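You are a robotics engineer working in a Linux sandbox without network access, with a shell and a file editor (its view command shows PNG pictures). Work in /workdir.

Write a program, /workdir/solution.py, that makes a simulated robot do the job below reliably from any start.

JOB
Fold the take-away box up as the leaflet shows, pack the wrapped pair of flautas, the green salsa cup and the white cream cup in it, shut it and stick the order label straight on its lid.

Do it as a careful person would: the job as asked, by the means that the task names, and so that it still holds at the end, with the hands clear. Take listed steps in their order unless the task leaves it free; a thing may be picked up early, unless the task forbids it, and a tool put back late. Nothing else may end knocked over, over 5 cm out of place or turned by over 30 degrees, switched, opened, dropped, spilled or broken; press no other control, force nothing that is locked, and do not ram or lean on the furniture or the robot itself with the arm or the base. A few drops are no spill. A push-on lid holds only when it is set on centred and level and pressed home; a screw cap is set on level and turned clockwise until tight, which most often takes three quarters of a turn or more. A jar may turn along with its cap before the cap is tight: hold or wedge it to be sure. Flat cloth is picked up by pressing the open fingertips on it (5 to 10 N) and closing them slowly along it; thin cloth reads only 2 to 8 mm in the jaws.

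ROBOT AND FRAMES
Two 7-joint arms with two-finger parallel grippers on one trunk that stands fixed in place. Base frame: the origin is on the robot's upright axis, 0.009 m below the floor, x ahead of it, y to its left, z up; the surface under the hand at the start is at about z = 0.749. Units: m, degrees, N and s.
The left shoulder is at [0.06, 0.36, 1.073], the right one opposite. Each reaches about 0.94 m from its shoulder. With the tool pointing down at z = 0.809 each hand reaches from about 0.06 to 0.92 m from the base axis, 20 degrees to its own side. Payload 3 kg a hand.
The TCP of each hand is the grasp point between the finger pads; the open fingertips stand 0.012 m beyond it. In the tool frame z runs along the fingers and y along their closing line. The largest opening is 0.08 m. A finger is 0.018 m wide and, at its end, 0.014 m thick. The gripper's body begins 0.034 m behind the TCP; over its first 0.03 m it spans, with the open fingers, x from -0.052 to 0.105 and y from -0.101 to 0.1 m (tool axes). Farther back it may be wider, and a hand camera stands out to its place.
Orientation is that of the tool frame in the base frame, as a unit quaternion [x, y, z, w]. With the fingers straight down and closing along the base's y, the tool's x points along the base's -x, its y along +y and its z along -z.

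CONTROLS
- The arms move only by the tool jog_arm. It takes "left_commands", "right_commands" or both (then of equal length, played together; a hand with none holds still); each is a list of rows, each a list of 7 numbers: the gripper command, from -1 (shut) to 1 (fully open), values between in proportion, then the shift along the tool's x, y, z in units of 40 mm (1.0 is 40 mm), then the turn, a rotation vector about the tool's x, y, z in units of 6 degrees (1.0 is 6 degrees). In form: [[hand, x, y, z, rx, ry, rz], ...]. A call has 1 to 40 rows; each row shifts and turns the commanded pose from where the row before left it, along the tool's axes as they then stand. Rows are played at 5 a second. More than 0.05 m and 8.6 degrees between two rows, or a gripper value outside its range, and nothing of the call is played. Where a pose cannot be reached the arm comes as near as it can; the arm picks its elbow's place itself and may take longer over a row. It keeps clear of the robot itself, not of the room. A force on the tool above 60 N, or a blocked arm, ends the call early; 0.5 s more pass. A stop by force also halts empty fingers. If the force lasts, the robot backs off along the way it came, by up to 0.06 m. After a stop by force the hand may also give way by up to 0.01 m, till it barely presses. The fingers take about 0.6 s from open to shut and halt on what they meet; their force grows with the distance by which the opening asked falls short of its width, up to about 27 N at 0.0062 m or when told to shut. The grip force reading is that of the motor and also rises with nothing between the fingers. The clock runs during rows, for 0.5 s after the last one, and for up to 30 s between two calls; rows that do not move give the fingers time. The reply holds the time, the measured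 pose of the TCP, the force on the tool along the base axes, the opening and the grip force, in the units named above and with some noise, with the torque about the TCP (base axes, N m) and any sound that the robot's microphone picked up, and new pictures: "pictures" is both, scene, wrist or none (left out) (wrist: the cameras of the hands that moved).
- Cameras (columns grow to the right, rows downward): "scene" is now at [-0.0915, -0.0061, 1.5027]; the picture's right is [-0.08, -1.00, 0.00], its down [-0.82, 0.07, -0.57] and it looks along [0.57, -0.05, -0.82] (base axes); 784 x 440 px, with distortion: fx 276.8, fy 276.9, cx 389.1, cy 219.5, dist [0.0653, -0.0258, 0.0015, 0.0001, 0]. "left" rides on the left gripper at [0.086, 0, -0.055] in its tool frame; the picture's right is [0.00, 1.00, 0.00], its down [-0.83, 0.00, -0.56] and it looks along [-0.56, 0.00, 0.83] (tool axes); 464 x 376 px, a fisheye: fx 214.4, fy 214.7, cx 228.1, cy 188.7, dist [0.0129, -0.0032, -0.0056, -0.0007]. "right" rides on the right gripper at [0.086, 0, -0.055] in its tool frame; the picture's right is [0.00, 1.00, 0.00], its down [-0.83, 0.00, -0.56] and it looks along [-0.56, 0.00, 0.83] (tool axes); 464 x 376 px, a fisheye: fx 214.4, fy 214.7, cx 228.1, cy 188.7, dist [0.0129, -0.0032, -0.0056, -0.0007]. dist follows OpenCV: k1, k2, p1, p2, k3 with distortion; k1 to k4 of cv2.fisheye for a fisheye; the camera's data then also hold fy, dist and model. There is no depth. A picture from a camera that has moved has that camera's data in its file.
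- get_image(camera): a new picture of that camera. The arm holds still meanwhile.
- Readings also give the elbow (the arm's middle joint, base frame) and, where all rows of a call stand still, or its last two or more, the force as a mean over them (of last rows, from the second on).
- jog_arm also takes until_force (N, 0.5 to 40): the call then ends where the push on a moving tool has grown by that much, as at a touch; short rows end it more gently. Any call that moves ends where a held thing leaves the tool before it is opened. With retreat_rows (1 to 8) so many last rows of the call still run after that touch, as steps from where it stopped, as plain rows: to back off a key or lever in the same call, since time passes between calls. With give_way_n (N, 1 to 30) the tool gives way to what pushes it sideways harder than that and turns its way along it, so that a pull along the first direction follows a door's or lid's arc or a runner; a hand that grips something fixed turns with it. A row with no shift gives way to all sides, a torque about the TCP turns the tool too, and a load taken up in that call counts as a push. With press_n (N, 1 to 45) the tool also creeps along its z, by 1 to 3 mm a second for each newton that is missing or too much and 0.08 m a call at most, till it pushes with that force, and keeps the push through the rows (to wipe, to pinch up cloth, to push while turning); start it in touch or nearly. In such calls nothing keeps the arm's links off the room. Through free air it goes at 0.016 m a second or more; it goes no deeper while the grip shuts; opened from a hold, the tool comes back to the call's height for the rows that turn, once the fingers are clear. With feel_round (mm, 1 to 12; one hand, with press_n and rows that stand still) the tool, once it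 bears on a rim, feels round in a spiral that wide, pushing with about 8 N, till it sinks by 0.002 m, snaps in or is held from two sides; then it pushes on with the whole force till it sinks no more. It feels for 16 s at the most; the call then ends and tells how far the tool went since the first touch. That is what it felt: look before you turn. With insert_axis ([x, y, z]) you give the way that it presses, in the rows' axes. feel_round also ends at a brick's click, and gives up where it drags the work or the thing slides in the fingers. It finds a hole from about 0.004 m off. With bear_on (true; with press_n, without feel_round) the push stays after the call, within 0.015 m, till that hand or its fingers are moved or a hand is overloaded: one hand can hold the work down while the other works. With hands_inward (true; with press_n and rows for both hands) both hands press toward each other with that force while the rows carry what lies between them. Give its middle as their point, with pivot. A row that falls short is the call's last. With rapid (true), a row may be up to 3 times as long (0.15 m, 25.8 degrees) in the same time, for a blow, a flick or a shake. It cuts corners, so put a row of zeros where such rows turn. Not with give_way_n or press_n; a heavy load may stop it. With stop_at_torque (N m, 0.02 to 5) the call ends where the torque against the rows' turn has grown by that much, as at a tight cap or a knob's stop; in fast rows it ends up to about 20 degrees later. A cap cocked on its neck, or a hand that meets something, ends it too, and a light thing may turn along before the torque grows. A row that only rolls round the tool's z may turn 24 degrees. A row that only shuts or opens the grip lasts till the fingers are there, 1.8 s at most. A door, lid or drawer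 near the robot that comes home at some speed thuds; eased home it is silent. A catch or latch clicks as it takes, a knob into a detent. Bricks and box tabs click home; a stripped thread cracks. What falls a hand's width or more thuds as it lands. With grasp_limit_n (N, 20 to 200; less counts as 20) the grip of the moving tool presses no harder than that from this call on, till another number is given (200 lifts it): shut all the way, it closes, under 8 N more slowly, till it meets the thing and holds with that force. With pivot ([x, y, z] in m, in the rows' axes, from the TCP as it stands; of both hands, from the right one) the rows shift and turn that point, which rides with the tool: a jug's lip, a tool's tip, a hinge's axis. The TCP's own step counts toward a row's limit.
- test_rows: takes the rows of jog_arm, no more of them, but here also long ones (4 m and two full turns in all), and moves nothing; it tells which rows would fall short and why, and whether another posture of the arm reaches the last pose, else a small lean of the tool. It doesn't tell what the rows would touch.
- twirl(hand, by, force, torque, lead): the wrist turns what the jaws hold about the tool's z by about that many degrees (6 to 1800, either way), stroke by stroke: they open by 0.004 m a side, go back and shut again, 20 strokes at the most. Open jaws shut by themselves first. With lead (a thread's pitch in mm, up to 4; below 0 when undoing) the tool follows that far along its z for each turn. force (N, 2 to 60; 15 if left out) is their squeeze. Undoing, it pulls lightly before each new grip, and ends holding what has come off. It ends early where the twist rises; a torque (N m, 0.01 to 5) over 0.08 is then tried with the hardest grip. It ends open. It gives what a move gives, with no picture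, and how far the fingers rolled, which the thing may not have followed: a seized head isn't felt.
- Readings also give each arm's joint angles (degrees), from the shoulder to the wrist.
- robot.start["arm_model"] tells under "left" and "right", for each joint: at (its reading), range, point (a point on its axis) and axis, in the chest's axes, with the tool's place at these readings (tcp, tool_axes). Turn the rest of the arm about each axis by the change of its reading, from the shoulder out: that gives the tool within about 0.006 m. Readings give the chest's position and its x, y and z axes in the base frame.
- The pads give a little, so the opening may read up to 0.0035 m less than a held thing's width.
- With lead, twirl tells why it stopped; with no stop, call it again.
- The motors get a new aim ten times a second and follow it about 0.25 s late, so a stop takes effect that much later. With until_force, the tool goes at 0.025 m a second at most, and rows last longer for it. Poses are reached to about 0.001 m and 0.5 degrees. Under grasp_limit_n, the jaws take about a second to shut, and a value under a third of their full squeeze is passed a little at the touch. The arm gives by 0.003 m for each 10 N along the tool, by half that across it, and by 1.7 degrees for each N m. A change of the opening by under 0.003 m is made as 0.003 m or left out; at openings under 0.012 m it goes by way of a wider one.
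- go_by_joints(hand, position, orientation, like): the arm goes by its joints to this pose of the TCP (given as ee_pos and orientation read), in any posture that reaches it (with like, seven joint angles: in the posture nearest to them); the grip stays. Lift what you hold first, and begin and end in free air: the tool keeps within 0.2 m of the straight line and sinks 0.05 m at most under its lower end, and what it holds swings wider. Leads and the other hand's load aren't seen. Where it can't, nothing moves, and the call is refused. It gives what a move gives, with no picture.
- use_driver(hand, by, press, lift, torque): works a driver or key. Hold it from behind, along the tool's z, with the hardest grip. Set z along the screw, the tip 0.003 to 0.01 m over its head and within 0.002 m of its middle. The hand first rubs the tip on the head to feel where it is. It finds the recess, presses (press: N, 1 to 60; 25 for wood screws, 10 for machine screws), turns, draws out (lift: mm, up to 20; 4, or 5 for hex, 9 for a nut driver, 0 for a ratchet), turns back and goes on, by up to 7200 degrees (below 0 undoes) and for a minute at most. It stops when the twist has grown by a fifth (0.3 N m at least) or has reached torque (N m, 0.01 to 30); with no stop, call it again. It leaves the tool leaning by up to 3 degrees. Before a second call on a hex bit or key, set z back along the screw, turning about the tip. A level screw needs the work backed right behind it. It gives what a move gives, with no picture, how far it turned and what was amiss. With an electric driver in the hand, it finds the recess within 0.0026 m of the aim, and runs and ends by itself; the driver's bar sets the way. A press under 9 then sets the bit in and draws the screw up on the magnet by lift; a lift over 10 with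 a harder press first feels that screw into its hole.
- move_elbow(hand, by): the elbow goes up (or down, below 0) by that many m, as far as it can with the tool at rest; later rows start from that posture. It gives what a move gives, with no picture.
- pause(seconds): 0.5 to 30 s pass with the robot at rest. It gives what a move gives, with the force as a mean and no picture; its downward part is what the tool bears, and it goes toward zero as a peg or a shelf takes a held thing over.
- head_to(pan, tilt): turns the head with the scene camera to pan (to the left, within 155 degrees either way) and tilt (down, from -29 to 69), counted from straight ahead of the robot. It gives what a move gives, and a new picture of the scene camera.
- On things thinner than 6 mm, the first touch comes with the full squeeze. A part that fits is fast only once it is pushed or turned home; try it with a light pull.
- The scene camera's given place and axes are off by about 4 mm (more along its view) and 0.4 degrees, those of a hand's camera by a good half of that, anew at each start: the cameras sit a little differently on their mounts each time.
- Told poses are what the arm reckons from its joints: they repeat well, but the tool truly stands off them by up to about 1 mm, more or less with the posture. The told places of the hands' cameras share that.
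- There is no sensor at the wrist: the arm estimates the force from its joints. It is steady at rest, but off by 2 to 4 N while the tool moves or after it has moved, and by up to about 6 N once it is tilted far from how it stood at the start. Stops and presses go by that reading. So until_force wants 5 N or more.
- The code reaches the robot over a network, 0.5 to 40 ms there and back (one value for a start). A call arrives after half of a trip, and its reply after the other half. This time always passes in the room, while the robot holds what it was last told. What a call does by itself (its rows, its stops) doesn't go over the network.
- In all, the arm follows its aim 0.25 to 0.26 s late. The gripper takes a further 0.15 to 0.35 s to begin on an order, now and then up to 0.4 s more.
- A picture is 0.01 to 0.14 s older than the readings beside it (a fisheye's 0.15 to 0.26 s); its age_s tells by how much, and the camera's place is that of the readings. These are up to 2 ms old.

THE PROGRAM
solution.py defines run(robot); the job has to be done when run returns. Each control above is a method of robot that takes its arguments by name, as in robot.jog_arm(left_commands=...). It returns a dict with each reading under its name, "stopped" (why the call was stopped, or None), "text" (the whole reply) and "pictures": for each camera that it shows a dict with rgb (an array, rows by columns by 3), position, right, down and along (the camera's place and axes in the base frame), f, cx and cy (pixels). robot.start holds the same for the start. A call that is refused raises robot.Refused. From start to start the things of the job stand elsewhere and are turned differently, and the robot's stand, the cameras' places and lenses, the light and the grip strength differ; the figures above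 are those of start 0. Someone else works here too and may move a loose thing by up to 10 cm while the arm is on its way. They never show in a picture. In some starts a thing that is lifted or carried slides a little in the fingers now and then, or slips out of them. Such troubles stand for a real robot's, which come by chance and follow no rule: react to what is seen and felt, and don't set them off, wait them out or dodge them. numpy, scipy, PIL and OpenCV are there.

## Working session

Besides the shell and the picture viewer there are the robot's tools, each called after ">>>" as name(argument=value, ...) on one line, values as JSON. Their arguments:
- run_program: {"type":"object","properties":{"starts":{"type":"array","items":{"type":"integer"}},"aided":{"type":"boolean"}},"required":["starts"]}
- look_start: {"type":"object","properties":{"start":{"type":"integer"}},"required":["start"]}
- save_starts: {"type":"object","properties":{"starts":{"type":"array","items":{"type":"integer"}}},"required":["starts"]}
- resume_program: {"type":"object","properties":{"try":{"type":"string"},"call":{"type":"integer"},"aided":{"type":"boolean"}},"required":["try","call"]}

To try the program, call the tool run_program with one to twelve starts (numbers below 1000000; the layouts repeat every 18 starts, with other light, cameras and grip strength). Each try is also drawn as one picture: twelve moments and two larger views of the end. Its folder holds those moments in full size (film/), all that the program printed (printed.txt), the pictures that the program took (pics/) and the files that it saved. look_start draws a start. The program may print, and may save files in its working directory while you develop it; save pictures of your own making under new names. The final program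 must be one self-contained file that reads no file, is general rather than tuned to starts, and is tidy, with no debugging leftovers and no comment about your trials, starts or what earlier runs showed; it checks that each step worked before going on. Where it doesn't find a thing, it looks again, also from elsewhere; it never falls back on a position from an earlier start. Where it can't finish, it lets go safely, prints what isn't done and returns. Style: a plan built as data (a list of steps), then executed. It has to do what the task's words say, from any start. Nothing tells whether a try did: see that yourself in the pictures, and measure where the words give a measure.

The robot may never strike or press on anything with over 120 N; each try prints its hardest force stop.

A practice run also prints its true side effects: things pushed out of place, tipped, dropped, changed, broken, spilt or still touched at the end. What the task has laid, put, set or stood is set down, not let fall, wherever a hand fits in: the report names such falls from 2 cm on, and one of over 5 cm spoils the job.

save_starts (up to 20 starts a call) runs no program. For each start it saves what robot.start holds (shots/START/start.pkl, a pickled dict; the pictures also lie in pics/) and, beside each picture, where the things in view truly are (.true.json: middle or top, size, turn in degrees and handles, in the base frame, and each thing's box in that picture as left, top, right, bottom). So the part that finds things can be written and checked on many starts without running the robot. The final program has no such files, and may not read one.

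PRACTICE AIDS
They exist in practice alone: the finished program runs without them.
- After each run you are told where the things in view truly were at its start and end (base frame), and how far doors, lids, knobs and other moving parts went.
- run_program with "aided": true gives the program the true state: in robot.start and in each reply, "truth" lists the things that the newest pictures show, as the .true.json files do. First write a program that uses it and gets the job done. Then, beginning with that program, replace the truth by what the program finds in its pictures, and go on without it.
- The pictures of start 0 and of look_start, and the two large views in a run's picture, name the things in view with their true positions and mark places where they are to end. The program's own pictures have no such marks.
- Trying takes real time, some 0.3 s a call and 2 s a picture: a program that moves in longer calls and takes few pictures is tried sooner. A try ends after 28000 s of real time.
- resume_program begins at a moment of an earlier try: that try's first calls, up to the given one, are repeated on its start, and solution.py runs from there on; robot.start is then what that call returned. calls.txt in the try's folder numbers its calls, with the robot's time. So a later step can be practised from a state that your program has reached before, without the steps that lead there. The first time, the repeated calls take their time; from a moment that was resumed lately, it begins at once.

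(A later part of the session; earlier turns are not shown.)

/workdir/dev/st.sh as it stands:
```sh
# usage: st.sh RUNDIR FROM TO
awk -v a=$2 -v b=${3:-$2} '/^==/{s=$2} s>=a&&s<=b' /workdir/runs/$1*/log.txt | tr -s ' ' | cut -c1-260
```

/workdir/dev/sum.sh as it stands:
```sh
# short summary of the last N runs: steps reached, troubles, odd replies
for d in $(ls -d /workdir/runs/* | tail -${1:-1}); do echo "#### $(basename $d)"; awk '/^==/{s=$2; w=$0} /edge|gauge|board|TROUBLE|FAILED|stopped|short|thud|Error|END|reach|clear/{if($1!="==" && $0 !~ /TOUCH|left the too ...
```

>>> run_program(starts=[0,2,13,1,5,12], aided=true)

```text
start 0: the program ran to its end; ended at 576 s after 360 calls; force stops 0; side effects: none; picture: runs/073_start0/film.png
truly, at the start (base frame, m): take-away box middle [0.387, -0.082, 0.75], turned -80.0 degrees; wrapped pair of flautas middle [0.486, 0.282, 0.77], turned -81.0 degrees; take-away box inside top [0.391, -0.081, 0.752], turned -80.0 degrees; green salsa cup middle [0.379, 0.308, 0.769], turned -81.0 degrees; white cream cup middle [0.393, 0.223, 0.769], turned -81.0 degrees; order label middle [0.407, -0.47, 0.824], turned -85.0 degrees; pink prep board middle [0.428, 0.272, 0.753], turned -81.0 degrees; take-away box right back ear middle [0.498, -0.187, 0.75], turned to 0.0 degrees (shut 90.0, open 0.0); take-away box right outer wall middle [0.409, -0.21, 0.75], turned to 0.0 degrees (shut 90.0, open 0.0); take-away box right wall top middle [0.415, -0.244, 0.75], turned to 0.0 degrees (shut 90.0, open 0.0); take-away box right lid wing middle [0.588, -0.159, 0.75], turned to 0.0 degrees (shut 90.0, open 0.0); take-away box back wall middle [0.478, -0.066, 0.75], turned to -0.0 degrees (shut 90.0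, open 0.0); take-away box right inner wall middle [0.42, -0.278, 0.75], turned to 0.0 degrees (shut 90.0, open 0.0); striped tortilla cloth middle [0.624, 0.428, 0.767], its own corners [[0.728, 0.387, 0.753], [0.68, 0.469, 0.755], [0.574, 0.402, 0.756], [0.661, 0.422, 0.771]], 19% lying open; take-away box lid middle [0.568, -0.051, 0.75], turned to -0.0 degrees (shut 90.0, open 0.0); take-away box right front ear middle [0.317, -0.218, 0.75], turned to -0.0 degrees (shut 90.0, open 0.0)
truly, at the end (base frame, m): order label middle [0.397, -0.018, 0.814], turned -89.0 degrees; take-away box lid middle [0.404, 0.019, 0.811], turned to 90.7 degrees (shut 90.0, open 0.0); take-away box left wall top middle [0.399, 0.114, 0.813], turned to 89.6 degrees (shut 90.0, open 0.0); take-away box left lid wing middle [0.4, 0.106, 0.788], turned to 89.0 degrees (shut 90.0, open 0.0); take-away box left inner wall middle [0.399, 0.11, 0.782], turned to 89.7 degrees (shut 90.0, open 0.0); take-away box left outer wall middle [0.399, 0.117, 0.782], turned to 89.6 degrees (shut 90.0, open 0.0); take-away box back wall middle [0.464, 0.021, 0.782], turned to 90.9 degrees (shut 90.0, open 0.0); take-away box front wall middle [0.342, 0.016, 0.781], turned to 89.5 degrees (shut 90.0, open 0.0); take-away box right wall top middle [0.407, -0.076, 0.813], turned to 89.2 degrees (shut 90.0, open 0.0); take-away box right lid wing middle [0.407, -0.069, 0.788], turned to 89.0 degrees (shut 90.0, open 0.0); take-away box right inner wall middle [0.407, -0.073, 0.782], turned to 90.2 degrees (shut 90.0, open 0.0); take-away box right outer wall middle [0.408, -0.08, 0.782], turned to 89.6 degrees (shut 90.0, open 0.0); pink prep board middle [0.427, 0.277, 0.753], turned -82.0 degrees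; label feeder middle [0.432, -0.468, 0.786], turned -86.0 degrees; box leaflet middle [0.822, -0.069, 0.881], turned -96.0 degrees; striped tortilla cloth middle [0.624, 0.428, 0.767], its own corners [[0.728, 0.387, 0.753], [0.68, 0.469, 0.755], [0.574, 0.402, 0.756], [0.661, 0.422, 0.771]], 19% lying open
truly, parts that move: take-away box right back ear turns from 90 (shut) to 0 (open) degrees: 0 at the start, 0 to 130.4 on the way, 89.5 at the end; take-away box right outer wall turns from 90 (shut) to 0 (open) degrees: 0 at the start, 0 to 92.8 on the way, 89.6 at the end; take-away box right wall top turns from 90 (shut) to 0 (open) degrees: 0 at the start, 0 to 99.3 on the way, 89.2 at the end; take-away box right lid wing turns from 90 (shut) to 0 (open) degrees: 0 at the start, -0.6 to 144.9 on the way, 89 at the end; take-away box back wall turns from 90 (shut) to 0 (open) degrees: -0 at the start, -0 to 91.2 on the way, 90.9 at the end; take-away box right inner wall turns from 90 (shut) to 0 (open) degrees: 0 at the start, 0 to 108 on the way, 90.2 at the end; take-away box lid turns from 90 (shut) to 0 (open) degrees: -0 at the start, -100.4 to 91.5 on the way, 90.7 at the end; take-away box right front ear turns from 90 (shut) to 0 (open) degrees: -0 at the start, -0 to 140.5 on the way, 89.5 at the end

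start 2: the program ran to its end; ended at 97 s after 62 calls; force stops 0; side effects: order box front is still touched; picture: runs/073_start2/film.png
truly, at the start (base frame, m): take-away box middle [0.484, -0.249, 0.751], turned -120.0 degrees; wrapped pair of flautas middle [0.453, 0.158, 0.77], turned 64.0 degrees; take-away box inside top [0.487, -0.251, 0.753], turned -120.0 degrees; green salsa cup middle [0.526, 0.074, 0.769], turned 64.0 degrees; white cream cup middle [0.563, 0.151, 0.769], turned 64.0 degrees; order label middle [0.526, -0.589, 0.825], turned -68.0 degrees; take-away box right wall top middle [0.4, -0.391, 0.751], turned to 0.0 degrees (shut 90.0, open 0.0); take-away box right back ear middle [0.501, -0.401, 0.751], turned to 0.0 degrees (shut 90.0, open 0.0); take-away box right outer wall middle [0.418, -0.361, 0.751], turned to 0.0 degrees (shut 90.0, open 0.0); take-away box right inner wall middle [0.383, -0.42, 0.751], turned to 0.0 degrees (shut 90.0, open 0.0); take-away box right lid wing middle [0.588, -0.438, 0.751], turned to 0.0 degrees (shut 90.0, open 0.0); label feeder middle [0.55, -0.579, 0.787], turned -68.0 degrees; take-away box right front ear middle [0.343, -0.308, 0.751], turned to -0.0 degrees (shut 90.0, open 0.0); take-away box back wall middle [0.564, -0.296, 0.751], turned to -0.0 degrees (shut 90.0, open 0.0); take-away box lid middle [0.643, -0.342, 0.751], turned to 0.0 degrees (shut 90.0, open 0.0); take-away box front wall middle [0.404, -0.202, 0.751], turned to 0.0 degrees (shut 90.0, open 0.0)
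truly, at the end (base frame, m): take-away box middle [0.461, -0.201, 0.754], turned -87.0 degrees; wrapped pair of flautas middle [0.453, 0.158, 0.77], turned 64.0 degrees; take-away box inside top [0.465, -0.201, 0.755], turned -87.0 degrees; green salsa cup middle [0.527, 0.076, 0.769], turned 64.0 degrees; white cream cup middle [0.564, 0.152, 0.769], turned 64.0 degrees; order label middle [0.526, -0.589, 0.825], turned -68.0 degrees; take-away box left front ear middle [0.389, -0.082, 0.787], turned to -0.1 degrees (shut 90.0, open 0.0); take-away box front wall middle [0.395, -0.204, 0.788], turned to 79.7 degrees (shut 90.0, open 0.0); take-away box left outer wall middle [0.455, -0.071, 0.754], turned to 0.2 degrees (shut 90.0, open 0.0); take-away box left wall top middle [0.453, -0.036, 0.754], turned to 0.1 degrees (shut 90.0, open 0.0); take-away box left inner wall middle [0.451, -0.002, 0.754], turned to 0.0 degrees (shut 90.0, open 0.0); take-away box left back ear middle [0.532, -0.075, 0.777], turned to 0.0 degrees (shut 90.0, open 0.0); take-away box back wall middle [0.539, -0.197, 0.779], turned to 61.4 degrees (shut 90.0, open 0.0); take-away box right front ear middle [0.401, -0.326, 0.787], turned to 0.0 degrees (shut 90.0, open 0.0); take-away box right inner wall middle [0.471, -0.4, 0.754], turned to 0.0 degrees (shut 90.0, open 0.0); take-away box right wall top middle [0.469, -0.365, 0.754], turned to 0.0 degrees (shut 90.0, open 0.0)
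truly, parts that move: take-away box right wall top turns from 90 (shut) to 0 (open) degrees: 0 at the start, 0 to 0 on the way, 0 at the end; take-away box right back ear turns from 90 (shut) to 0 (open) degrees: 0 at the start, 0 to 0.3 on the way, 0 at the end; take-away box right outer wall turns from 90 (shut) to 0 (open) degrees: 0 at the start, 0 to 0.7 on the way, 0.7 at the end; take-away box right inner wall turns from 90 (shut) to 0 (open) degrees: 0 at the start, 0 to 0 on the way, 0 at the end; take-away box right lid wing turns from 90 (shut) to 0 (open) degrees: 0 at the start, 0 to 0.1 on the way, 0.1 at the end; take-away box right front ear turns from 90 (shut) to 0 (open) degrees: -0 at the start, -0 to -0 on the way, 0 at the end; take-away box back wall turns from 90 (shut) to 0 (open) degrees: -0 at the start, -0 to 135 on the way, 61.4 at the end; take-away box lid turns from 90 (shut) to 0 (open) degrees: 0 at the start, 0 to 0.5 on the way, 0.5 at the end

start 13: the program ran to its end; ended at 357 s after 216 calls; force stops 0; side effects: order salsa broken; order salsa is still touched; picture: runs/073_start13/film.png
truly, at the start (base frame, m): take-away box middle [0.533, 0.114, 0.746], turned -134.0 degrees; wrapped pair of flautas middle [0.5, 0.517, 0.765], turned -22.0 degrees; take-away box inside top [0.536, 0.111, 0.748], turned -134.0 degrees; green salsa cup middle [0.428, 0.447, 0.765], turned -22.0 degrees; white cream cup middle [0.502, 0.417, 0.765], turned -22.0 degrees; order label middle [0.533, -0.37, 0.82], turned -63.0 degrees; take-away box right back ear middle [0.515, -0.038, 0.746], turned to 0.0 degrees (shut 90.0, open 0.0); take-away box right outer wall middle [0.443, 0.02, 0.746], turned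 to 0.0 degrees (shut 90.0, open 0.0); take-away box back wall middle [0.6, 0.05, 0.746], turned to -0.0 degrees (shut 90.0, open 0.0); take-away box right wall top middle [0.419, -0.006, 0.746], turned to 0.0 degrees (shut 90.0, open 0.0); take-away box right lid wing middle [0.591, -0.094, 0.746], turned to 0.0 degrees (shut 90.0, open 0.0); pink prep board middle [0.48, 0.468, 0.749], turned -22.0 degrees; take-away box right inner wall middle [0.396, -0.03, 0.746], turned to 0.0 degrees (shut 90.0, open 0.0); take-away box lid middle [0.666, -0.013, 0.746], turned to 0.0 degrees (shut 90.0, open 0.0); take-away box right front ear middle [0.382, 0.088, 0.746], turned to -0.0 degrees (shut 90.0, open 0.0); take-away box front wall middle [0.466, 0.178, 0.746], turned to 0.0 degrees (shut 90.0, open 0.0)
truly, at the end (base frame, m): take-away box middle [0.457, -0.021, 0.746], turned -90.0 degrees; wrapped pair of flautas middle [0.489, -0.021, 0.761], turned -91.0 degrees; take-away box inside top [0.461, -0.021, 0.748], turned -90.0 degrees; green salsa cup middle [0.428, 0.446, 0.855], turned -22.0 degrees; white cream cup middle [0.502, 0.417, 0.765], turned -22.0 degrees; order label middle [0.533, -0.37, 0.82], turned -63.0 degrees; pink prep board middle [0.48, 0.468, 0.749], turned -22.0 degrees; take-away box right wall top middle [0.458, -0.116, 0.81], turned to 89.1 degrees (shut 90.0, open 0.0); take-away box right lid wing middle [0.559, -0.111, 0.861], turned to 81.1 degrees (shut 90.0, open 0.0); take-away box right outer wall middle [0.458, -0.119, 0.778], turned to 89.6 degrees (shut 90.0, open 0.0); take-away box right inner wall middle [0.458, -0.112, 0.779], turned to 90.2 degrees (shut 90.0, open 0.0); label feeder middle [0.556, -0.358, 0.782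], turned -63.0 degrees; take-away box front wall middle [0.395, -0.021, 0.778], turned to 89.4 degrees (shut 90.0, open 0.0); take-away box lid middle [0.57, -0.02, 0.841], turned to -58.8 degrees (shut 90.0, open 0.0); take-away box back wall middle [0.519, -0.021, 0.778], turned to 90.2 degrees (shut 90.0, open 0.0); take-away box tuck flap middle [0.615, -0.02, 0.899], turned to 69.2 degrees (shut 90.0, open 0.0)
truly, parts that move: take-away box right back ear turns from 90 (shut) to 0 (open) degrees: 0 at the start, 0 to 130 on the way, 89.5 at the end; take-away box right outer wall turns from 90 (shut) to 0 (open) degrees: 0 at the start, 0 to 91 on the way, 89.6 at the end; take-away box back wall turns from 90 (shut) to 0 (open) degrees: -0 at the start, -0 to 135.3 on the way, 90.2 at the end; take-away box right wall top turns from 90 (shut) to 0 (open) degrees: 0 at the start, 0 to 99 on the way, 89.1 at the end; take-away box right lid wing turns from 90 (shut) to 0 (open) degrees: 0 at the start, -1.7 to 145.5 on the way, 81.1 at the end; take-away box right inner wall turns from 90 (shut) to 0 (open) degrees: 0 at the start, 0 to 109.8 on the way, 90.2 at the end; take-away box lid turns from 90 (shut) to 0 (open) degrees: 0 at the start, -100.8 to 0.6 on the way, -58.8 at the end; take-away box right front ear turns from 90 (shut) to 0 (open) degrees: -0 at the start, -0 to 140.9 on the way, 89.5 at the end

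start 1: the program ran to its end; ended at 31 s after 32 calls; force stops 0; side effects: none; picture: runs/073_start1/film.png
truly, at the start (base frame, m): take-away box middle [0.5, -0.256, 0.743], turned -62.0 degrees; wrapped pair of flautas middle [0.57, 0.17, 0.762], turned -91.0 degrees; take-away box inside top [0.504, -0.255, 0.744], turned -62.0 degrees; green salsa cup middle [0.477, 0.214, 0.762], turned -91.0 degrees; white cream cup middle [0.475, 0.13, 0.762], turned -91.0 degrees; order label middle [0.431, -0.565, 0.817], turned -98.0 degrees; pink prep board middle [0.516, 0.171, 0.745], turned -91.0 degrees; take-away box front wall middle [0.418, -0.3, 0.743], turned to 0.0 degrees (shut 90.0, open 0.0); take-away box right front ear middle [0.476, -0.407, 0.743], turned to -0.0 degrees (shut 90.0, open 0.0); take-away box left lid wing middle [0.613, -0.073, 0.743], turned to 0.0 degrees (shut 90.0, open 0.0); take-away box right outer wall middle [0.561, -0.372, 0.743], turned to 0.0 degrees (shut 90.0, open 0.0); label feeder middle [0.456, -0.568, 0.779], turned -98.0 degrees; take-away box left front ear middle [0.362, -0.191, 0.743], turned to -0.0 degrees (shut 90.0, open 0.0); take-away box left back ear middle [0.525, -0.105, 0.743], turned to 0.0 degrees (shut 90.0, open 0.0); take-away box right wall top middle [0.577, -0.402, 0.743], turned to 0.0 degrees (shut 90.0, open 0.0); take-away box left inner wall middle [0.408, -0.08, 0.743], turned to 0.0 degrees (shut 90.0, open 0.0)
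truly, at the end (base frame, m): take-away box middle [0.434, -0.198, 0.743], turned -91.0 degrees; wrapped pair of flautas middle [0.57, 0.17, 0.762], turned -91.0 degrees; take-away box inside top [0.438, -0.198, 0.745], turned -91.0 degrees; green salsa cup middle [0.477, 0.214, 0.762], turned -91.0 degrees; white cream cup middle [0.475, 0.13, 0.762], turned -91.0 degrees; order label middle [0.431, -0.565, 0.817], turned -98.0 degrees; take-away box right back ear middle [0.523, -0.323, 0.743], turned to 0.2 degrees (shut 90.0, open 0.0); take-away box right lid wing middle [0.617, -0.313, 0.743], turned to 0.1 degrees (shut 90.0, open 0.0); take-away box left back ear middle [0.529, -0.078, 0.743], turned to 0.1 degrees (shut 90.0, open 0.0); take-away box left lid wing middle [0.622, -0.092, 0.743], turned to 0.0 degrees (shut 90.0, open 0.0); take-away box right outer wall middle [0.431, -0.328, 0.743], turned to 0.1 degrees (shut 90.0, open 0.0); take-away box back wall middle [0.527, -0.2, 0.743], turned to -0.0 degrees (shut 90.0, open 0.0); take-away box lid middle [0.619, -0.203, 0.743], turned to 0.0 degrees (shut 90.0, open 0.0); take-away box right wall top middle [0.43, -0.363, 0.743], turned to -0.1 degrees (shut 90.0, open 0.0); take-away box left wall top middle [0.438, -0.033, 0.743], turned to 0.0 degrees (shut 90.0, open 0.0); take-away box left outer wall middle [0.437, -0.068, 0.743], turned to 0.3 degrees (shut 90.0, open 0.0)
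truly, parts that move: take-away box front wall turns from 90 (shut) to 0 (open) degrees: 0 at the start, 0 to 0 on the way, 0 at the end; take-away box right front ear turns from 90 (shut) to 0 (open) degrees: -0 at the start, -0 to -0 on the way, -0 at the end; take-away box left lid wing turns from 90 (shut) to 0 (open) degrees: 0 at the start, 0 to 0 on the way, 0 at the end; take-away box right outer wall turns from 90 (shut) to 0 (open) degrees: 0 at the start, 0 to 0.1 on the way, 0.1 at the end; take-away box left front ear turns from 90 (shut) to 0 (open) degrees: -0 at the start, -0 to -0 on the way, -0 at the end; take-away box left back ear turns from 90 (shut) to 0 (open) degrees: 0 at the start, 0 to 0.1 on the way, 0.1 at the end; take-away box right wall top turns from 90 (shut) to 0 (open) degrees: 0 at the start, -0.1 to 0 on the way, -0.1 at the end; take-away box left inner wall turns from 90 (shut) to 0 (open) degrees: 0 at the start, 0 to 0 on the way, 0 at the end

start 5: the program ran to its end; ended at 27 s after 28 calls; force stops 1, the hardest at 60 N; side effects: order box left front ear is still touched; order box right back ear is still touched; order box right side is still touched; picture: runs/073_start5/film.png
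truly, at the start (base frame, m): take-away box middle [0.393, -0.104, 0.746], turned -121.0 degrees; wrapped pair of flautas middle [0.416, 0.273, 0.766], turned 8.0 degrees; take-away box inside top [0.396, -0.106, 0.748], turned -121.0 degrees; green salsa cup middle [0.389, 0.175, 0.766], turned 8.0 degrees; white cream cup middle [0.469, 0.186, 0.766], turned 8.0 degrees; order label middle [0.417, -0.53, 0.82], turned -77.0 degrees; take-away box right lid wing middle [0.495, -0.294, 0.746], turned to 0.0 degrees (shut 90.0, open 0.0); take-away box tuck flap middle [0.626, -0.244, 0.746], turned to -0.0 degrees (shut 90.0, open 0.0); take-away box lid middle [0.551, -0.199, 0.746], turned to -0.0 degrees (shut 90.0, open 0.0); label feeder middle [0.443, -0.524, 0.782], turned -77.0 degrees; take-away box right back ear middle [0.408, -0.256, 0.746], turned to 0.0 degrees (shut 90.0, open 0.0); take-away box left inner wall middle [0.495, 0.067, 0.746], turned to 0.0 degrees (shut 90.0, open 0.0); striped tortilla cloth middle [0.602, 0.394, 0.763], its own corners [[0.71, 0.364, 0.749], [0.654, 0.441, 0.752], [0.556, 0.364, 0.752], [0.64, 0.392, 0.767]], 19% lying open; pink prep board middle [0.423, 0.22, 0.749], turned 8.0 degrees; take-away box left wall top middle [0.477, 0.037, 0.746], turned to 0.0 degrees (shut 90.0, open 0.0); take-away box back wall middle [0.473, -0.152, 0.746], turned to -0.0 degrees (shut 90.0, open 0.0)
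truly, at the end (base frame, m): take-away box middle [0.391, -0.107, 0.746], turned -119.0 degrees; wrapped pair of flautas middle [0.416, 0.273, 0.766], turned 8.0 degrees; take-away box inside top [0.394, -0.109, 0.748], turned -119.0 degrees; green salsa cup middle [0.389, 0.175, 0.766], turned 8.0 degrees; white cream cup middle [0.469, 0.186, 0.766], turned 8.0 degrees; order label middle [0.417, -0.53, 0.82], turned -77.0 degrees; take-away box right back ear middle [0.411, -0.259, 0.746], turned to -0.0 degrees (shut 90.0, open 0.0); take-away box left front ear middle [0.371, 0.045, 0.746], turned to 0.0 degrees (shut 90.0, open 0.0); take-away box left wall top middle [0.472, 0.037, 0.746], turned to 0.0 degrees (shut 90.0, open 0.0); take-away box right wall top middle [0.31, -0.251, 0.746], turned to 0.0 degrees (shut 90.0, open 0.0); take-away box left outer wall middle [0.455, 0.006, 0.746], turned to 0.0 degrees (shut 90.0, open 0.0); take-away box right outer wall middle [0.327, -0.22, 0.746], turned to -0.0 degrees (shut 90.0, open 0.0); take-away box left inner wall middle [0.489, 0.066, 0.746], turned to 0.0 degrees (shut 90.0, open 0.0); take-away box right inner wall middle [0.293, -0.281, 0.746], turned to 0.0 degrees (shut 90.0, open 0.0); take-away box right lid wing middle [0.498, -0.294, 0.746], turned to 0.0 degrees (shut 90.0, open 0.0); pink prep board middle [0.423, 0.22, 0.749], turned 8.0 degrees
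truly, parts that move: take-away box right lid wing turns from 90 (shut) to 0 (open) degrees: 0 at the start, 0 to 0 on the way, 0 at the end; take-away box tuck flap turns from 90 (shut) to 0 (open) degrees: -0 at the start, -0 to -0 on the way, -0 at the end; take-away box lid turns from 90 (shut) to 0 (open) degrees: -0 at the start, -0 to -0 on the way, -0 at the end; take-away box right back ear turns from 90 (shut) to 0 (open) degrees: 0 at the start, 0 to 0.1 on the way, -0 at the end; take-away box left inner wall turns from 90 (shut) to 0 (open) degrees: 0 at the start, 0 to 0 on the way, 0 at the end; take-away box left wall top turns from 90 (shut) to 0 (open) degrees: 0 at the start, 0 to 0 on the way, 0 at the end; take-away box back wall turns from 90 (shut) to 0 (open) degrees: -0 at the start, -0 to -0 on the way, -0 at the end; take-away box left front ear turns from 90 (shut) to 0 (open) degrees: -0 at the start, -0 to -0 on the way, 0 at the end

start 12: the program ran to its end; ended at 552 s after 351 calls; force stops 0; side effects: none; picture: runs/073_start12/film.png
truly, at the start (base frame, m): take-away box middle [0.587, -0.03, 0.735], turned -119.0 degrees; wrapped pair of flautas middle [0.617, 0.378, 0.754], turned -74.0 degrees; take-away box inside top [0.591, -0.032, 0.736], turned -119.0 degrees; green salsa cup middle [0.517, 0.39, 0.754], turned -74.0 degrees; white cream cup middle [0.538, 0.314, 0.754], turned -74.0 degrees; order label middle [0.573, -0.389, 0.809], turned -72.0 degrees; pink prep board middle [0.565, 0.363, 0.737], turned -74.0 degrees; take-away box right back ear middle [0.608, -0.182, 0.735], turned to 0.0 degrees (shut 90.0, open 0.0); take-away box right outer wall middle [0.524, -0.144, 0.735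], turned to 0.0 degrees (shut 90.0, open 0.0); take-away box right wall top middle [0.507, -0.175, 0.735], turned to 0.0 degrees (shut 90.0, open 0.0); take-away box right inner wall middle [0.491, -0.205, 0.735], turned to 0.0 degrees (shut 90.0, open 0.0); take-away box right lid wing middle [0.696, -0.217, 0.735], turned to 0.0 degrees (shut 90.0, open 0.0); take-away box back wall middle [0.669, -0.075, 0.735], turned to -0.0 degrees (shut 90.0, open 0.0); label feeder middle [0.597, -0.381, 0.771], turned -72.0 degrees; take-away box right front ear middle [0.448, -0.093, 0.735], turned to -0.0 degrees (shut 90.0, open 0.0); take-away box lid middle [0.749, -0.12, 0.735], turned to -0.0 degrees (shut 90.0, open 0.0)
truly, at the end (base frame, m): order label middle [0.493, -0.042, 0.798], turned -91.0 degrees; take-away box lid middle [0.501, -0.005, 0.796], turned to 91.5 degrees (shut 90.0, open 0.0); take-away box left wall top middle [0.5, 0.09, 0.798], turned to 90.0 degrees (shut 90.0, open 0.0); take-away box left lid wing middle [0.501, 0.082, 0.772], turned to 89.1 degrees (shut 90.0, open 0.0); take-away box left inner wall middle [0.5, 0.086, 0.767], turned to 89.3 degrees (shut 90.0, open 0.0); take-away box left outer wall middle [0.5, 0.094, 0.767], turned to 89.6 degrees (shut 90.0, open 0.0); take-away box front wall middle [0.438, -0.005, 0.766], turned to 89.5 degrees (shut 90.0, open 0.0); take-away box back wall middle [0.561, -0.005, 0.767], turned to 90.7 degrees (shut 90.0, open 0.0); take-away box right wall top middle [0.5, -0.1, 0.798], turned to 89.0 degrees (shut 90.0, open 0.0); take-away box right lid wing middle [0.501, -0.092, 0.772], turned to 89.0 degrees (shut 90.0, open 0.0); take-away box right inner wall middle [0.5, -0.096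, 0.767], turned to 90.4 degrees (shut 90.0, open 0.0); take-away box right outer wall middle [0.5, -0.103, 0.767], turned to 89.6 degrees (shut 90.0, open 0.0); label feeder middle [0.597, -0.381, 0.771], turned -72.0 degrees; pink prep board middle [0.565, 0.368, 0.737], turned -76.0 degrees
truly, parts that move: take-away box right back ear turns from 90 (shut) to 0 (open) degrees: 0 at the start, 0 to 131.1 on the way, 89.5 at the end; take-away box right outer wall turns from 90 (shut) to 0 (open) degrees: 0 at the start, 0 to 91 on the way, 89.6 at the end; take-away box right wall top turns from 90 (shut) to 0 (open) degrees: 0 at the start, 0 to 98.1 on the way, 89 at the end; take-away box right inner wall turns from 90 (shut) to 0 (open) degrees: 0 at the start, 0 to 110 on the way, 90.4 at the end; take-away box right lid wing turns from 90 (shut) to 0 (open) degrees: 0 at the start, 0 to 145.8 on the way, 89 at the end; take-away box back wall turns from 90 (shut) to 0 (open) degrees: -0 at the start, -0 to 134.6 on the way, 90.7 at the end; take-away box right front ear turns from 90 (shut) to 0 (open) degrees: -0 at the start, -0 to 145.4 on the way, 89.5 at the end; take-away box lid turns from 90 (shut) to 0 (open) degrees: -0 at the start, -101 to 91.5 on the way, 91.5 at the end
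```

```bash
cd /workdir; dev/sum.sh 6 | grep -v "^0: *gauge"
```

```text
#### 073_start0
0:    board [401 275 760] err [ 8.1 55.7 57.6  7.1]
0:    board [396 269 757] err [ 2.2 64.6 66.6  0.5]
0:    edge [222.  -50.  749.4] -3.0
1:    gauge [387.9 -81.7 749.1   9.6] err [ 0.9  0.3  0.1 -0.4] [-0.1 -0.1 -1.1  0.1 -0.1  0. ] [-0.1  0.   2.2 -0.1  0.   0. ]
34: END box[-1 1 1] y1 t0 BW=91 L=91 flaut[31 -7 16] y1 t0 salsa[-24 -56 15] y63 t0 cream[-25 25 15] y42 t0 label[-9 -36 65] y-1 t2
== 34 press the label @313
END box[-1 1 1] y1 t0 BW=91 L=91 flaut[31 -7 16] y1 t0 salsa[-24 -56 15] y63 t0 cream[-25 25 15] y42 t0 label[-9 -36 65] y-1 t2
#### 073_start1
0:    board [497 171 751] err [10.5 10.1 49.3 49. ]
0:    board [515 171 749] err [2.5 1.9 3.1 3.5]
0:    edge [342.  -50.  741.2] -3.0
1:    gauge [ 499.8 -256.4  741.8   27.7] err [-0.2 -0.4  0.8 -0.3] [-2.6  0.9 -0.1  0.1 -0.2 -0.1] [ 1.6  0.7  1.  -0.   0.2 -0.1]
1: TROUBLE the flat box did not follow to the table edge
== 1 slide the flat box to the table edge @12
   look 6 left right box[-0 0 1] y0 t0
#### 073_start12
0:    board [548 365 742] err [12.9 12.8 42.8 43.7]
0:    board [566 364 742] err [3.6 3.8 2.2 1.9]
0:    edge [396.  -50.  734.3] 3.0
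1:    gauge [587.3 -31.5 733.7 -29. ] err [ 0.3 -1.5  0.7  0. ] [ 5.5  0.1  3.5 -0.2 -0.2 -0.1] [ 2.2  0.4 -1.1  0.2  0.2 -0. ]
34: END box[-1 1 1] y0 t0 BW=91 L=92 TF=88 flaut[30 -3 15] y-1 t0 salsa[-29 -52 15] y54 t0 cream[-28 30 15] y44 t0 label[-8 -36 64] y-1 t2
== 34 press the label @304
END box[-1 1 1] y0 t0 BW=91 L=92 TF=88 flaut[30 -3 15] y-1 t0 salsa[-29 -52 15] y54 t0 cream[-28 30 15] y44 t0 label[-8 -36 64] y-1 t2
#### 073_start13
0:    board [478 450 751] err [14.6 10.9 50.  46.6]
0:    board [480 469 750] err [2.8 2.7 1.9 1. ]
0:    edge [351.  -50.  742.2] 1.0
1:    gauge [532.6 113.8 745.2 -43.8] err [-0.4 -0.2  0.2  0.2] [ 2.3  0.5 -3.6 -0.1 -0.2  0.3] [ 2.2  2.5 -1.2 -0.1 -0.  -0.1]
7:  t128 R[-9 -93 46] d[-1 -3 4] w46.7 F[2 -8 4] right hand out of reach, approached as far as the arm can: row 20 (row 20: the arm would meet the other arm; short by 0.004 m and 8.0 degrees) 
26: TROUBLE the left hand does not hold the salsa cup
== 26 pack the salsa cup @201
   look 24 left right box[2 1 1] y0 t0 BW=90 L=-59 RLW=81 flaut[34 1 16] y-1 t0
#### 073_start2
0:    board [480 144 756] 
0:    board [506 132 756] err [3.1 3.6 3.5 3. ]
0:    edge [339.  -50.  748.3] -4.5
1:    gauge [ 483.2 -249.5  749.9  -30.6] err [-0.8 -0.5 -0.1 -0.6] [ 0.9  0.7 -0.5 -0.4 -0.4  0.1] [-0.2  0.7 -2.3 -0.2 -0.   0. ]
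3:  t60 L[-62 75 45] d[-97 -0 90] w2.8 left hand out of reach, approached as far as the arm can: row 2 (row 2: the arm would meet the other arm; short by 0.013 m and 0.0 degrees) 
4: TROUBLE the left hand does not hold the front wall
== 4 hold the front wall @45
   look 7 left right box[9 6 4] y3 t2 BW=61 FW=80
#### 073_start5
0:    board [415 212 753] err [ 8.9  9.6 13.8 12.6]
0:    board [423 220 751] err [1.1 2.2 1.7 1.5]
0:    edge [243.  -50.  743.4] 3.0
1:    gauge [ 393.5 -104.5  745.2  -30.9] err [ 0.5 -0.5  0.2  0.1] [ 0.2  1.6 -1.7 -0.1 -0.1 -0.1] [ 2.  -0.2 -1.9 -0.   0.2 -0.1]
1:  t26 L[268 -10 744] d[131 73 1] w0.0 R[434 -303 745] d[-50 26 1] w0.0 stopped in row 3 (right hand): the force on the tool passed its limit at 60 N (the readings are from after the stop); the commanded pose is now the measured one
1: TROUBLE stopped in row 3 (right hand): the force on the tool passed its limit at 60 N (the readings are from after the stop); the commanded pose is now the measured one
== 1 slide the flat box to the table edge @12
   look 5 left right box[-1 -3 1] y2 t0
```

```bash
cd /workdir && dev/st.sh 073_start1/ 1; dev/st.sh 073_start5 1;  dev/st.sh 073_start2 3 4; dev/st.sh 073_start13 25 26 | grep -v "look\|err"; dev/st.sh 073_start12 33; for s in 0 12 13; do dev/st.sh 073_start$s 8 | tail -n +3;  dev/st.sh 073_start$s 13 | tail -n +3; done
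```

```text
== 1 slide the flat box to the table edge @12
 t16 L[-85 161 130] w0.0 R[85 -161 130] w0.0 
 look 3 left right box[-1 0 3] y-0 t0 BW=3
 box [393 -105 -31] moved 1 err [ 0.3 -0.6 0.2] 
 t19 L[-85 161 25] w0.0 R[85 -161 25] w0.0 
 look 4 left right box[-0 1 3] y-0 t0 BW=3
 box [393 -104 -31] moved 1 err [ 0.2 0. -0.1] 
 t21 L[-85 161 7] w0.0 R[85 -161 7] w0.0 
 t22 L[-85 161 -10] d[-0 0 12] w0.0 R[85 -161 -10] d[-1 0 12] w0.0 stopped in row 5 (right hand): TOUCH 
 t23 L[-85 170 2] w0.0 F[-1 2 7] R[84 -170 2] w0.0 F[-1 -1 8] 
 gauge [ 393.5 -104.5 745.2 -30.9] err [ 0.5 -0.5 0.2 0.1] [ 0.2 1.6 -1.7 -0.1 -0.1 -0.1] [ 2. -0.2 -1.9 -0. 0.2 -0.1]
 t25 L[-75 151 -1] w0.0 F[-6 4 5] R[75 -151 -1] d[2 -2 1] w0.0 F[5 -7 6] 
 t26 L[268 -10 744] d[131 73 1] w0.0 R[434 -303 745] d[-50 26 1] w0.0 stopped in row 3 (right hand): the force on the tool passed its limit at 60 N (the readings are from after the stop); the commanded pose is now the measured one 
TROUBLE stopped in row 3 (right hand): the force on the tool passed its limit at 60 N (the readings are from after the stop); the commanded pose is now the measured one
 look 5 left right box[-1 -3 1] y2 t0
== 3 bend the back and front walls up @37
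 t49 L[-101 75 174] w2.8 
 t50 L[-64 75 167] w2.8 
 t56 L[45 75 121] d[0 1 3] w2.8 F[-1 4 5] 
 t59 L[-149 75 141] w2.8 
 t60 L[-62 75 45] d[-97 -0 90] w2.8 left hand out of reach, approached as far as the arm can: row 2 (row 2: the arm would meet the other arm; short by 0.013 m and 0.0 degrees) 
 t62 L[-62 75 45] w2.8 R[-20 -205 170] w80.1 
 look 6 right box[2 2 1] y0 t0 BW=61
 box [452 -207 0] moved 2 err [-0.4 -0.6 0.3] BW 61/61
== 4 hold the front wall @45
 t65 L[-63 75 39] w9.5 g5 
 t66 L[-62 80 42] d[0 2 -1] w9.0 g3 
 t70 L[-62 80 42] w4.5 g5 
 t76 L[-62 80 42] w4.5 g6 
 t78 L[-62 80 42] w12.3 
 t80 L[-62 80 42] w5.0 g3 
 t86 L[-62 80 42] w5.0 g4 
 t88 L[-62 80 42] w12.6 
 t90 L[-62 80 42] w5.3 g6 
 t96 L[-62 80 42] w5.3 g5 
TROUBLE the left hand does not hold the front wall
 look 7 left right box[9 6 4] y3 t2 BW=61 FW=80
== 25 pack the flautas @176
 t308 L[490 468 935] d[1 1 3] w79.9 
 t310 L[0 0 110] w69.9 
 t312 L[0 0 40] w69.9 
 t315 L[0 0 8] w69.9 
 t318 L[0 0 8] w48.1 g19 
 t320 L[0 0 105] w48.1 g19 
 t324 L[-20 0 120] w48.1 g18 
 t326 L[0 0 38] w48.1 g19 
 t327 L[0 0 26] w48.1 g19 
 t329 L[0 0 26] w58.1 
 t331 L[-40 0 90] w79.9 
 t334 L[-90 -0 30] w79.9 
 t337 L[-46 -0 20] w79.9 
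 t338 L[-56 -0 100] w79.9 
 t341 L[-56 200 150] w79.9 
== 26 pack the salsa cup @201
 t344 L[438 447 935] w79.9 
 t346 L[0 0 110] w79.9 
 t348 L[0 0 40] w79.9 
 t351 L[0 0 15] w79.9 
 t354 L[0 0 15] w39.4 g16 heard: crack 
 t356 L[0 0 105] w35.1 g16 
TROUBLE the left hand does not hold the salsa cup
== 33 lay the label @284
 t468 R[-44 -60 185] w0.4 L[70 40 200] w35.7 
 t470 R[-44 -60 120] w0.4 F[-7 -0 -2] 
 t471 L[70 -36 150] w35.7 
 look 33 left box[-1 1 1] y0 t0 BW=91 L=91 flaut[30 -3 15] y-1 t0 salsa[-29 -52 15] y54 t0 cream[-27 30 15] y43 t0 label[0 -38 104] y0 t21
 t473 R[-44 -60 110] w0.4 
 t475 L[45 -36 100] w35.7 
 look 34 left box[-1 1 1] y0 t0 BW=91 L=91 flaut[30 -3 15] y-1 t0 salsa[-29 -52 15] y54 t0 cream[-27 30 15] y43 t0 label[-2 -36 89] y1 t26
 t477 L[45 -36 70] w35.7 
 t479 L[45 -36 62] d[-1 -1 6] w35.9 F[-6 2 13] 
 t481 R[-44 -60 110] w24.3 F[-7 -0 -4] 
 t482 R[-56 -60 110] w24.3 F[-5 -1 -3] 
 t484 R[-85 -60 110] w24.3 
 t487 R[-20 -205 170] w80.0 
 t489 L[45 -36 70] w35.7 
 t490 L[0 -20 150] w80.0 
 look 35 left right box[-1 0 1] y0 t0 BW=91 L=91 TF=88 flaut[30 -3 15] y-1 t0 salsa[-28 -52 15] y54 t0 cream[-27 29 15] y43 t0 label[-8 -37 64] y-1 t2
 box [498 -5 -0] moved 1 err [ 0.4 -0.9 -0.2] L 90/91
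 t152 R[-9 -96 28] d[1 -2 1] w18.8 g9 F[-3 -3 7] 
 t154 R[-9 -96 28] d[0 -3 1] w11.6 g16 
 t156 R[-9 -95 28] d[-0 -3 -0] w10.6 g13 
 t158 R[-9 -95 28] d[-0 -2 -0] w10.6 g13 
 t160 R[-9 -95 12] d[1 -2 8] w10.6 g14 F[-6 -9 31] heard: click, click 
 t161 R[-9 -94 14] d[1 -2 5] w13.5 F[-6 -7 21] 
 t162 R[-9 -94 25] d[-0 -3 -2] w24.8 g3 F[1 -8 -3] 
 t227 L[-9 103 28] w18.2 g6 
 t229 L[-9 103 28] w11.2 g13 
 t230 L[-9 101 28] w9.9 g10 
 t232 L[-9 101 12] d[2 -1 9] w9.9 g10 F[-2 7 26] heard: click, click 
 t234 L[-9 101 14] d[2 -1 6] w12.9 F[-0 3 16] 
 t235 L[-9 100 25] w24.1 
 t140 R[-9 -96 28] w21.9 g13 
 t141 R[-9 -96 28] d[1 -3 1] w12.3 g11 
 t142 R[-9 -95 28] d[1 -2 -0] w10.1 g8 
 t144 R[-9 -95 12] d[3 -2 9] w10.4 g9 F[-4 -5 20] heard: click, click 
 t146 R[-9 -94 14] d[2 -1 6] w13.7 F[1 -1 12] 
 t147 R[-9 -94 25] d[1 -2 -2] w24.9 g2 F[1 -1 -6] 
 t213 L[-9 103 28] w22.2 g13 
 t215 L[-9 103 28] w11.2 g8 
 t217 L[-9 101 28] w10.1 g5 
 t218 L[-9 101 12] d[1 -1 8] w10.3 g6 F[-7 1 22] heard: click, click 
 t220 L[-9 101 14] d[2 -1 5] w13.3 F[-3 -0 15] 
 t221 L[-9 100 25] w24.3 
 t135 R[-9 -96 28] w21.1 g15 F[1 -6 1] 
 t137 R[-9 -96 28] w16.5 g19 F[0 -6 0] 
 t138 R[-9 -95 28] d[2 -3 0] w10.0 g10 F[0 -8 1] 
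 t140 R[-9 -95 12] d[2 -2 9] w10.3 g11 F[-2 -12 26] heard: click, click 
 t142 R[-9 -94 14] d[2 -1 5] w15.4 g6 F[-1 -7 14] 
 t143 R[-9 -94 25] d[1 -3 -2] w25.1 g3 F[2 -7 -3] 
 t208 L[-9 103 28] w20.8 g19 
 t210 L[-9 103 28] w16.5 g19 
 t211 L[-9 101 28] w9.7 g10 
 t213 L[-9 101 12] d[2 -3 9] w10.0 g10 F[-6 4 23] heard: click, click 
 t215 L[-9 101 14] d[2 -3 6] w13.0 F[-3 0 15] 
 t216 L[-9 100 25] w24.0 awk: fatal: cannot open file `/workdir/runs/073_start1/*/log.txt' for reading: No such file or directory
```

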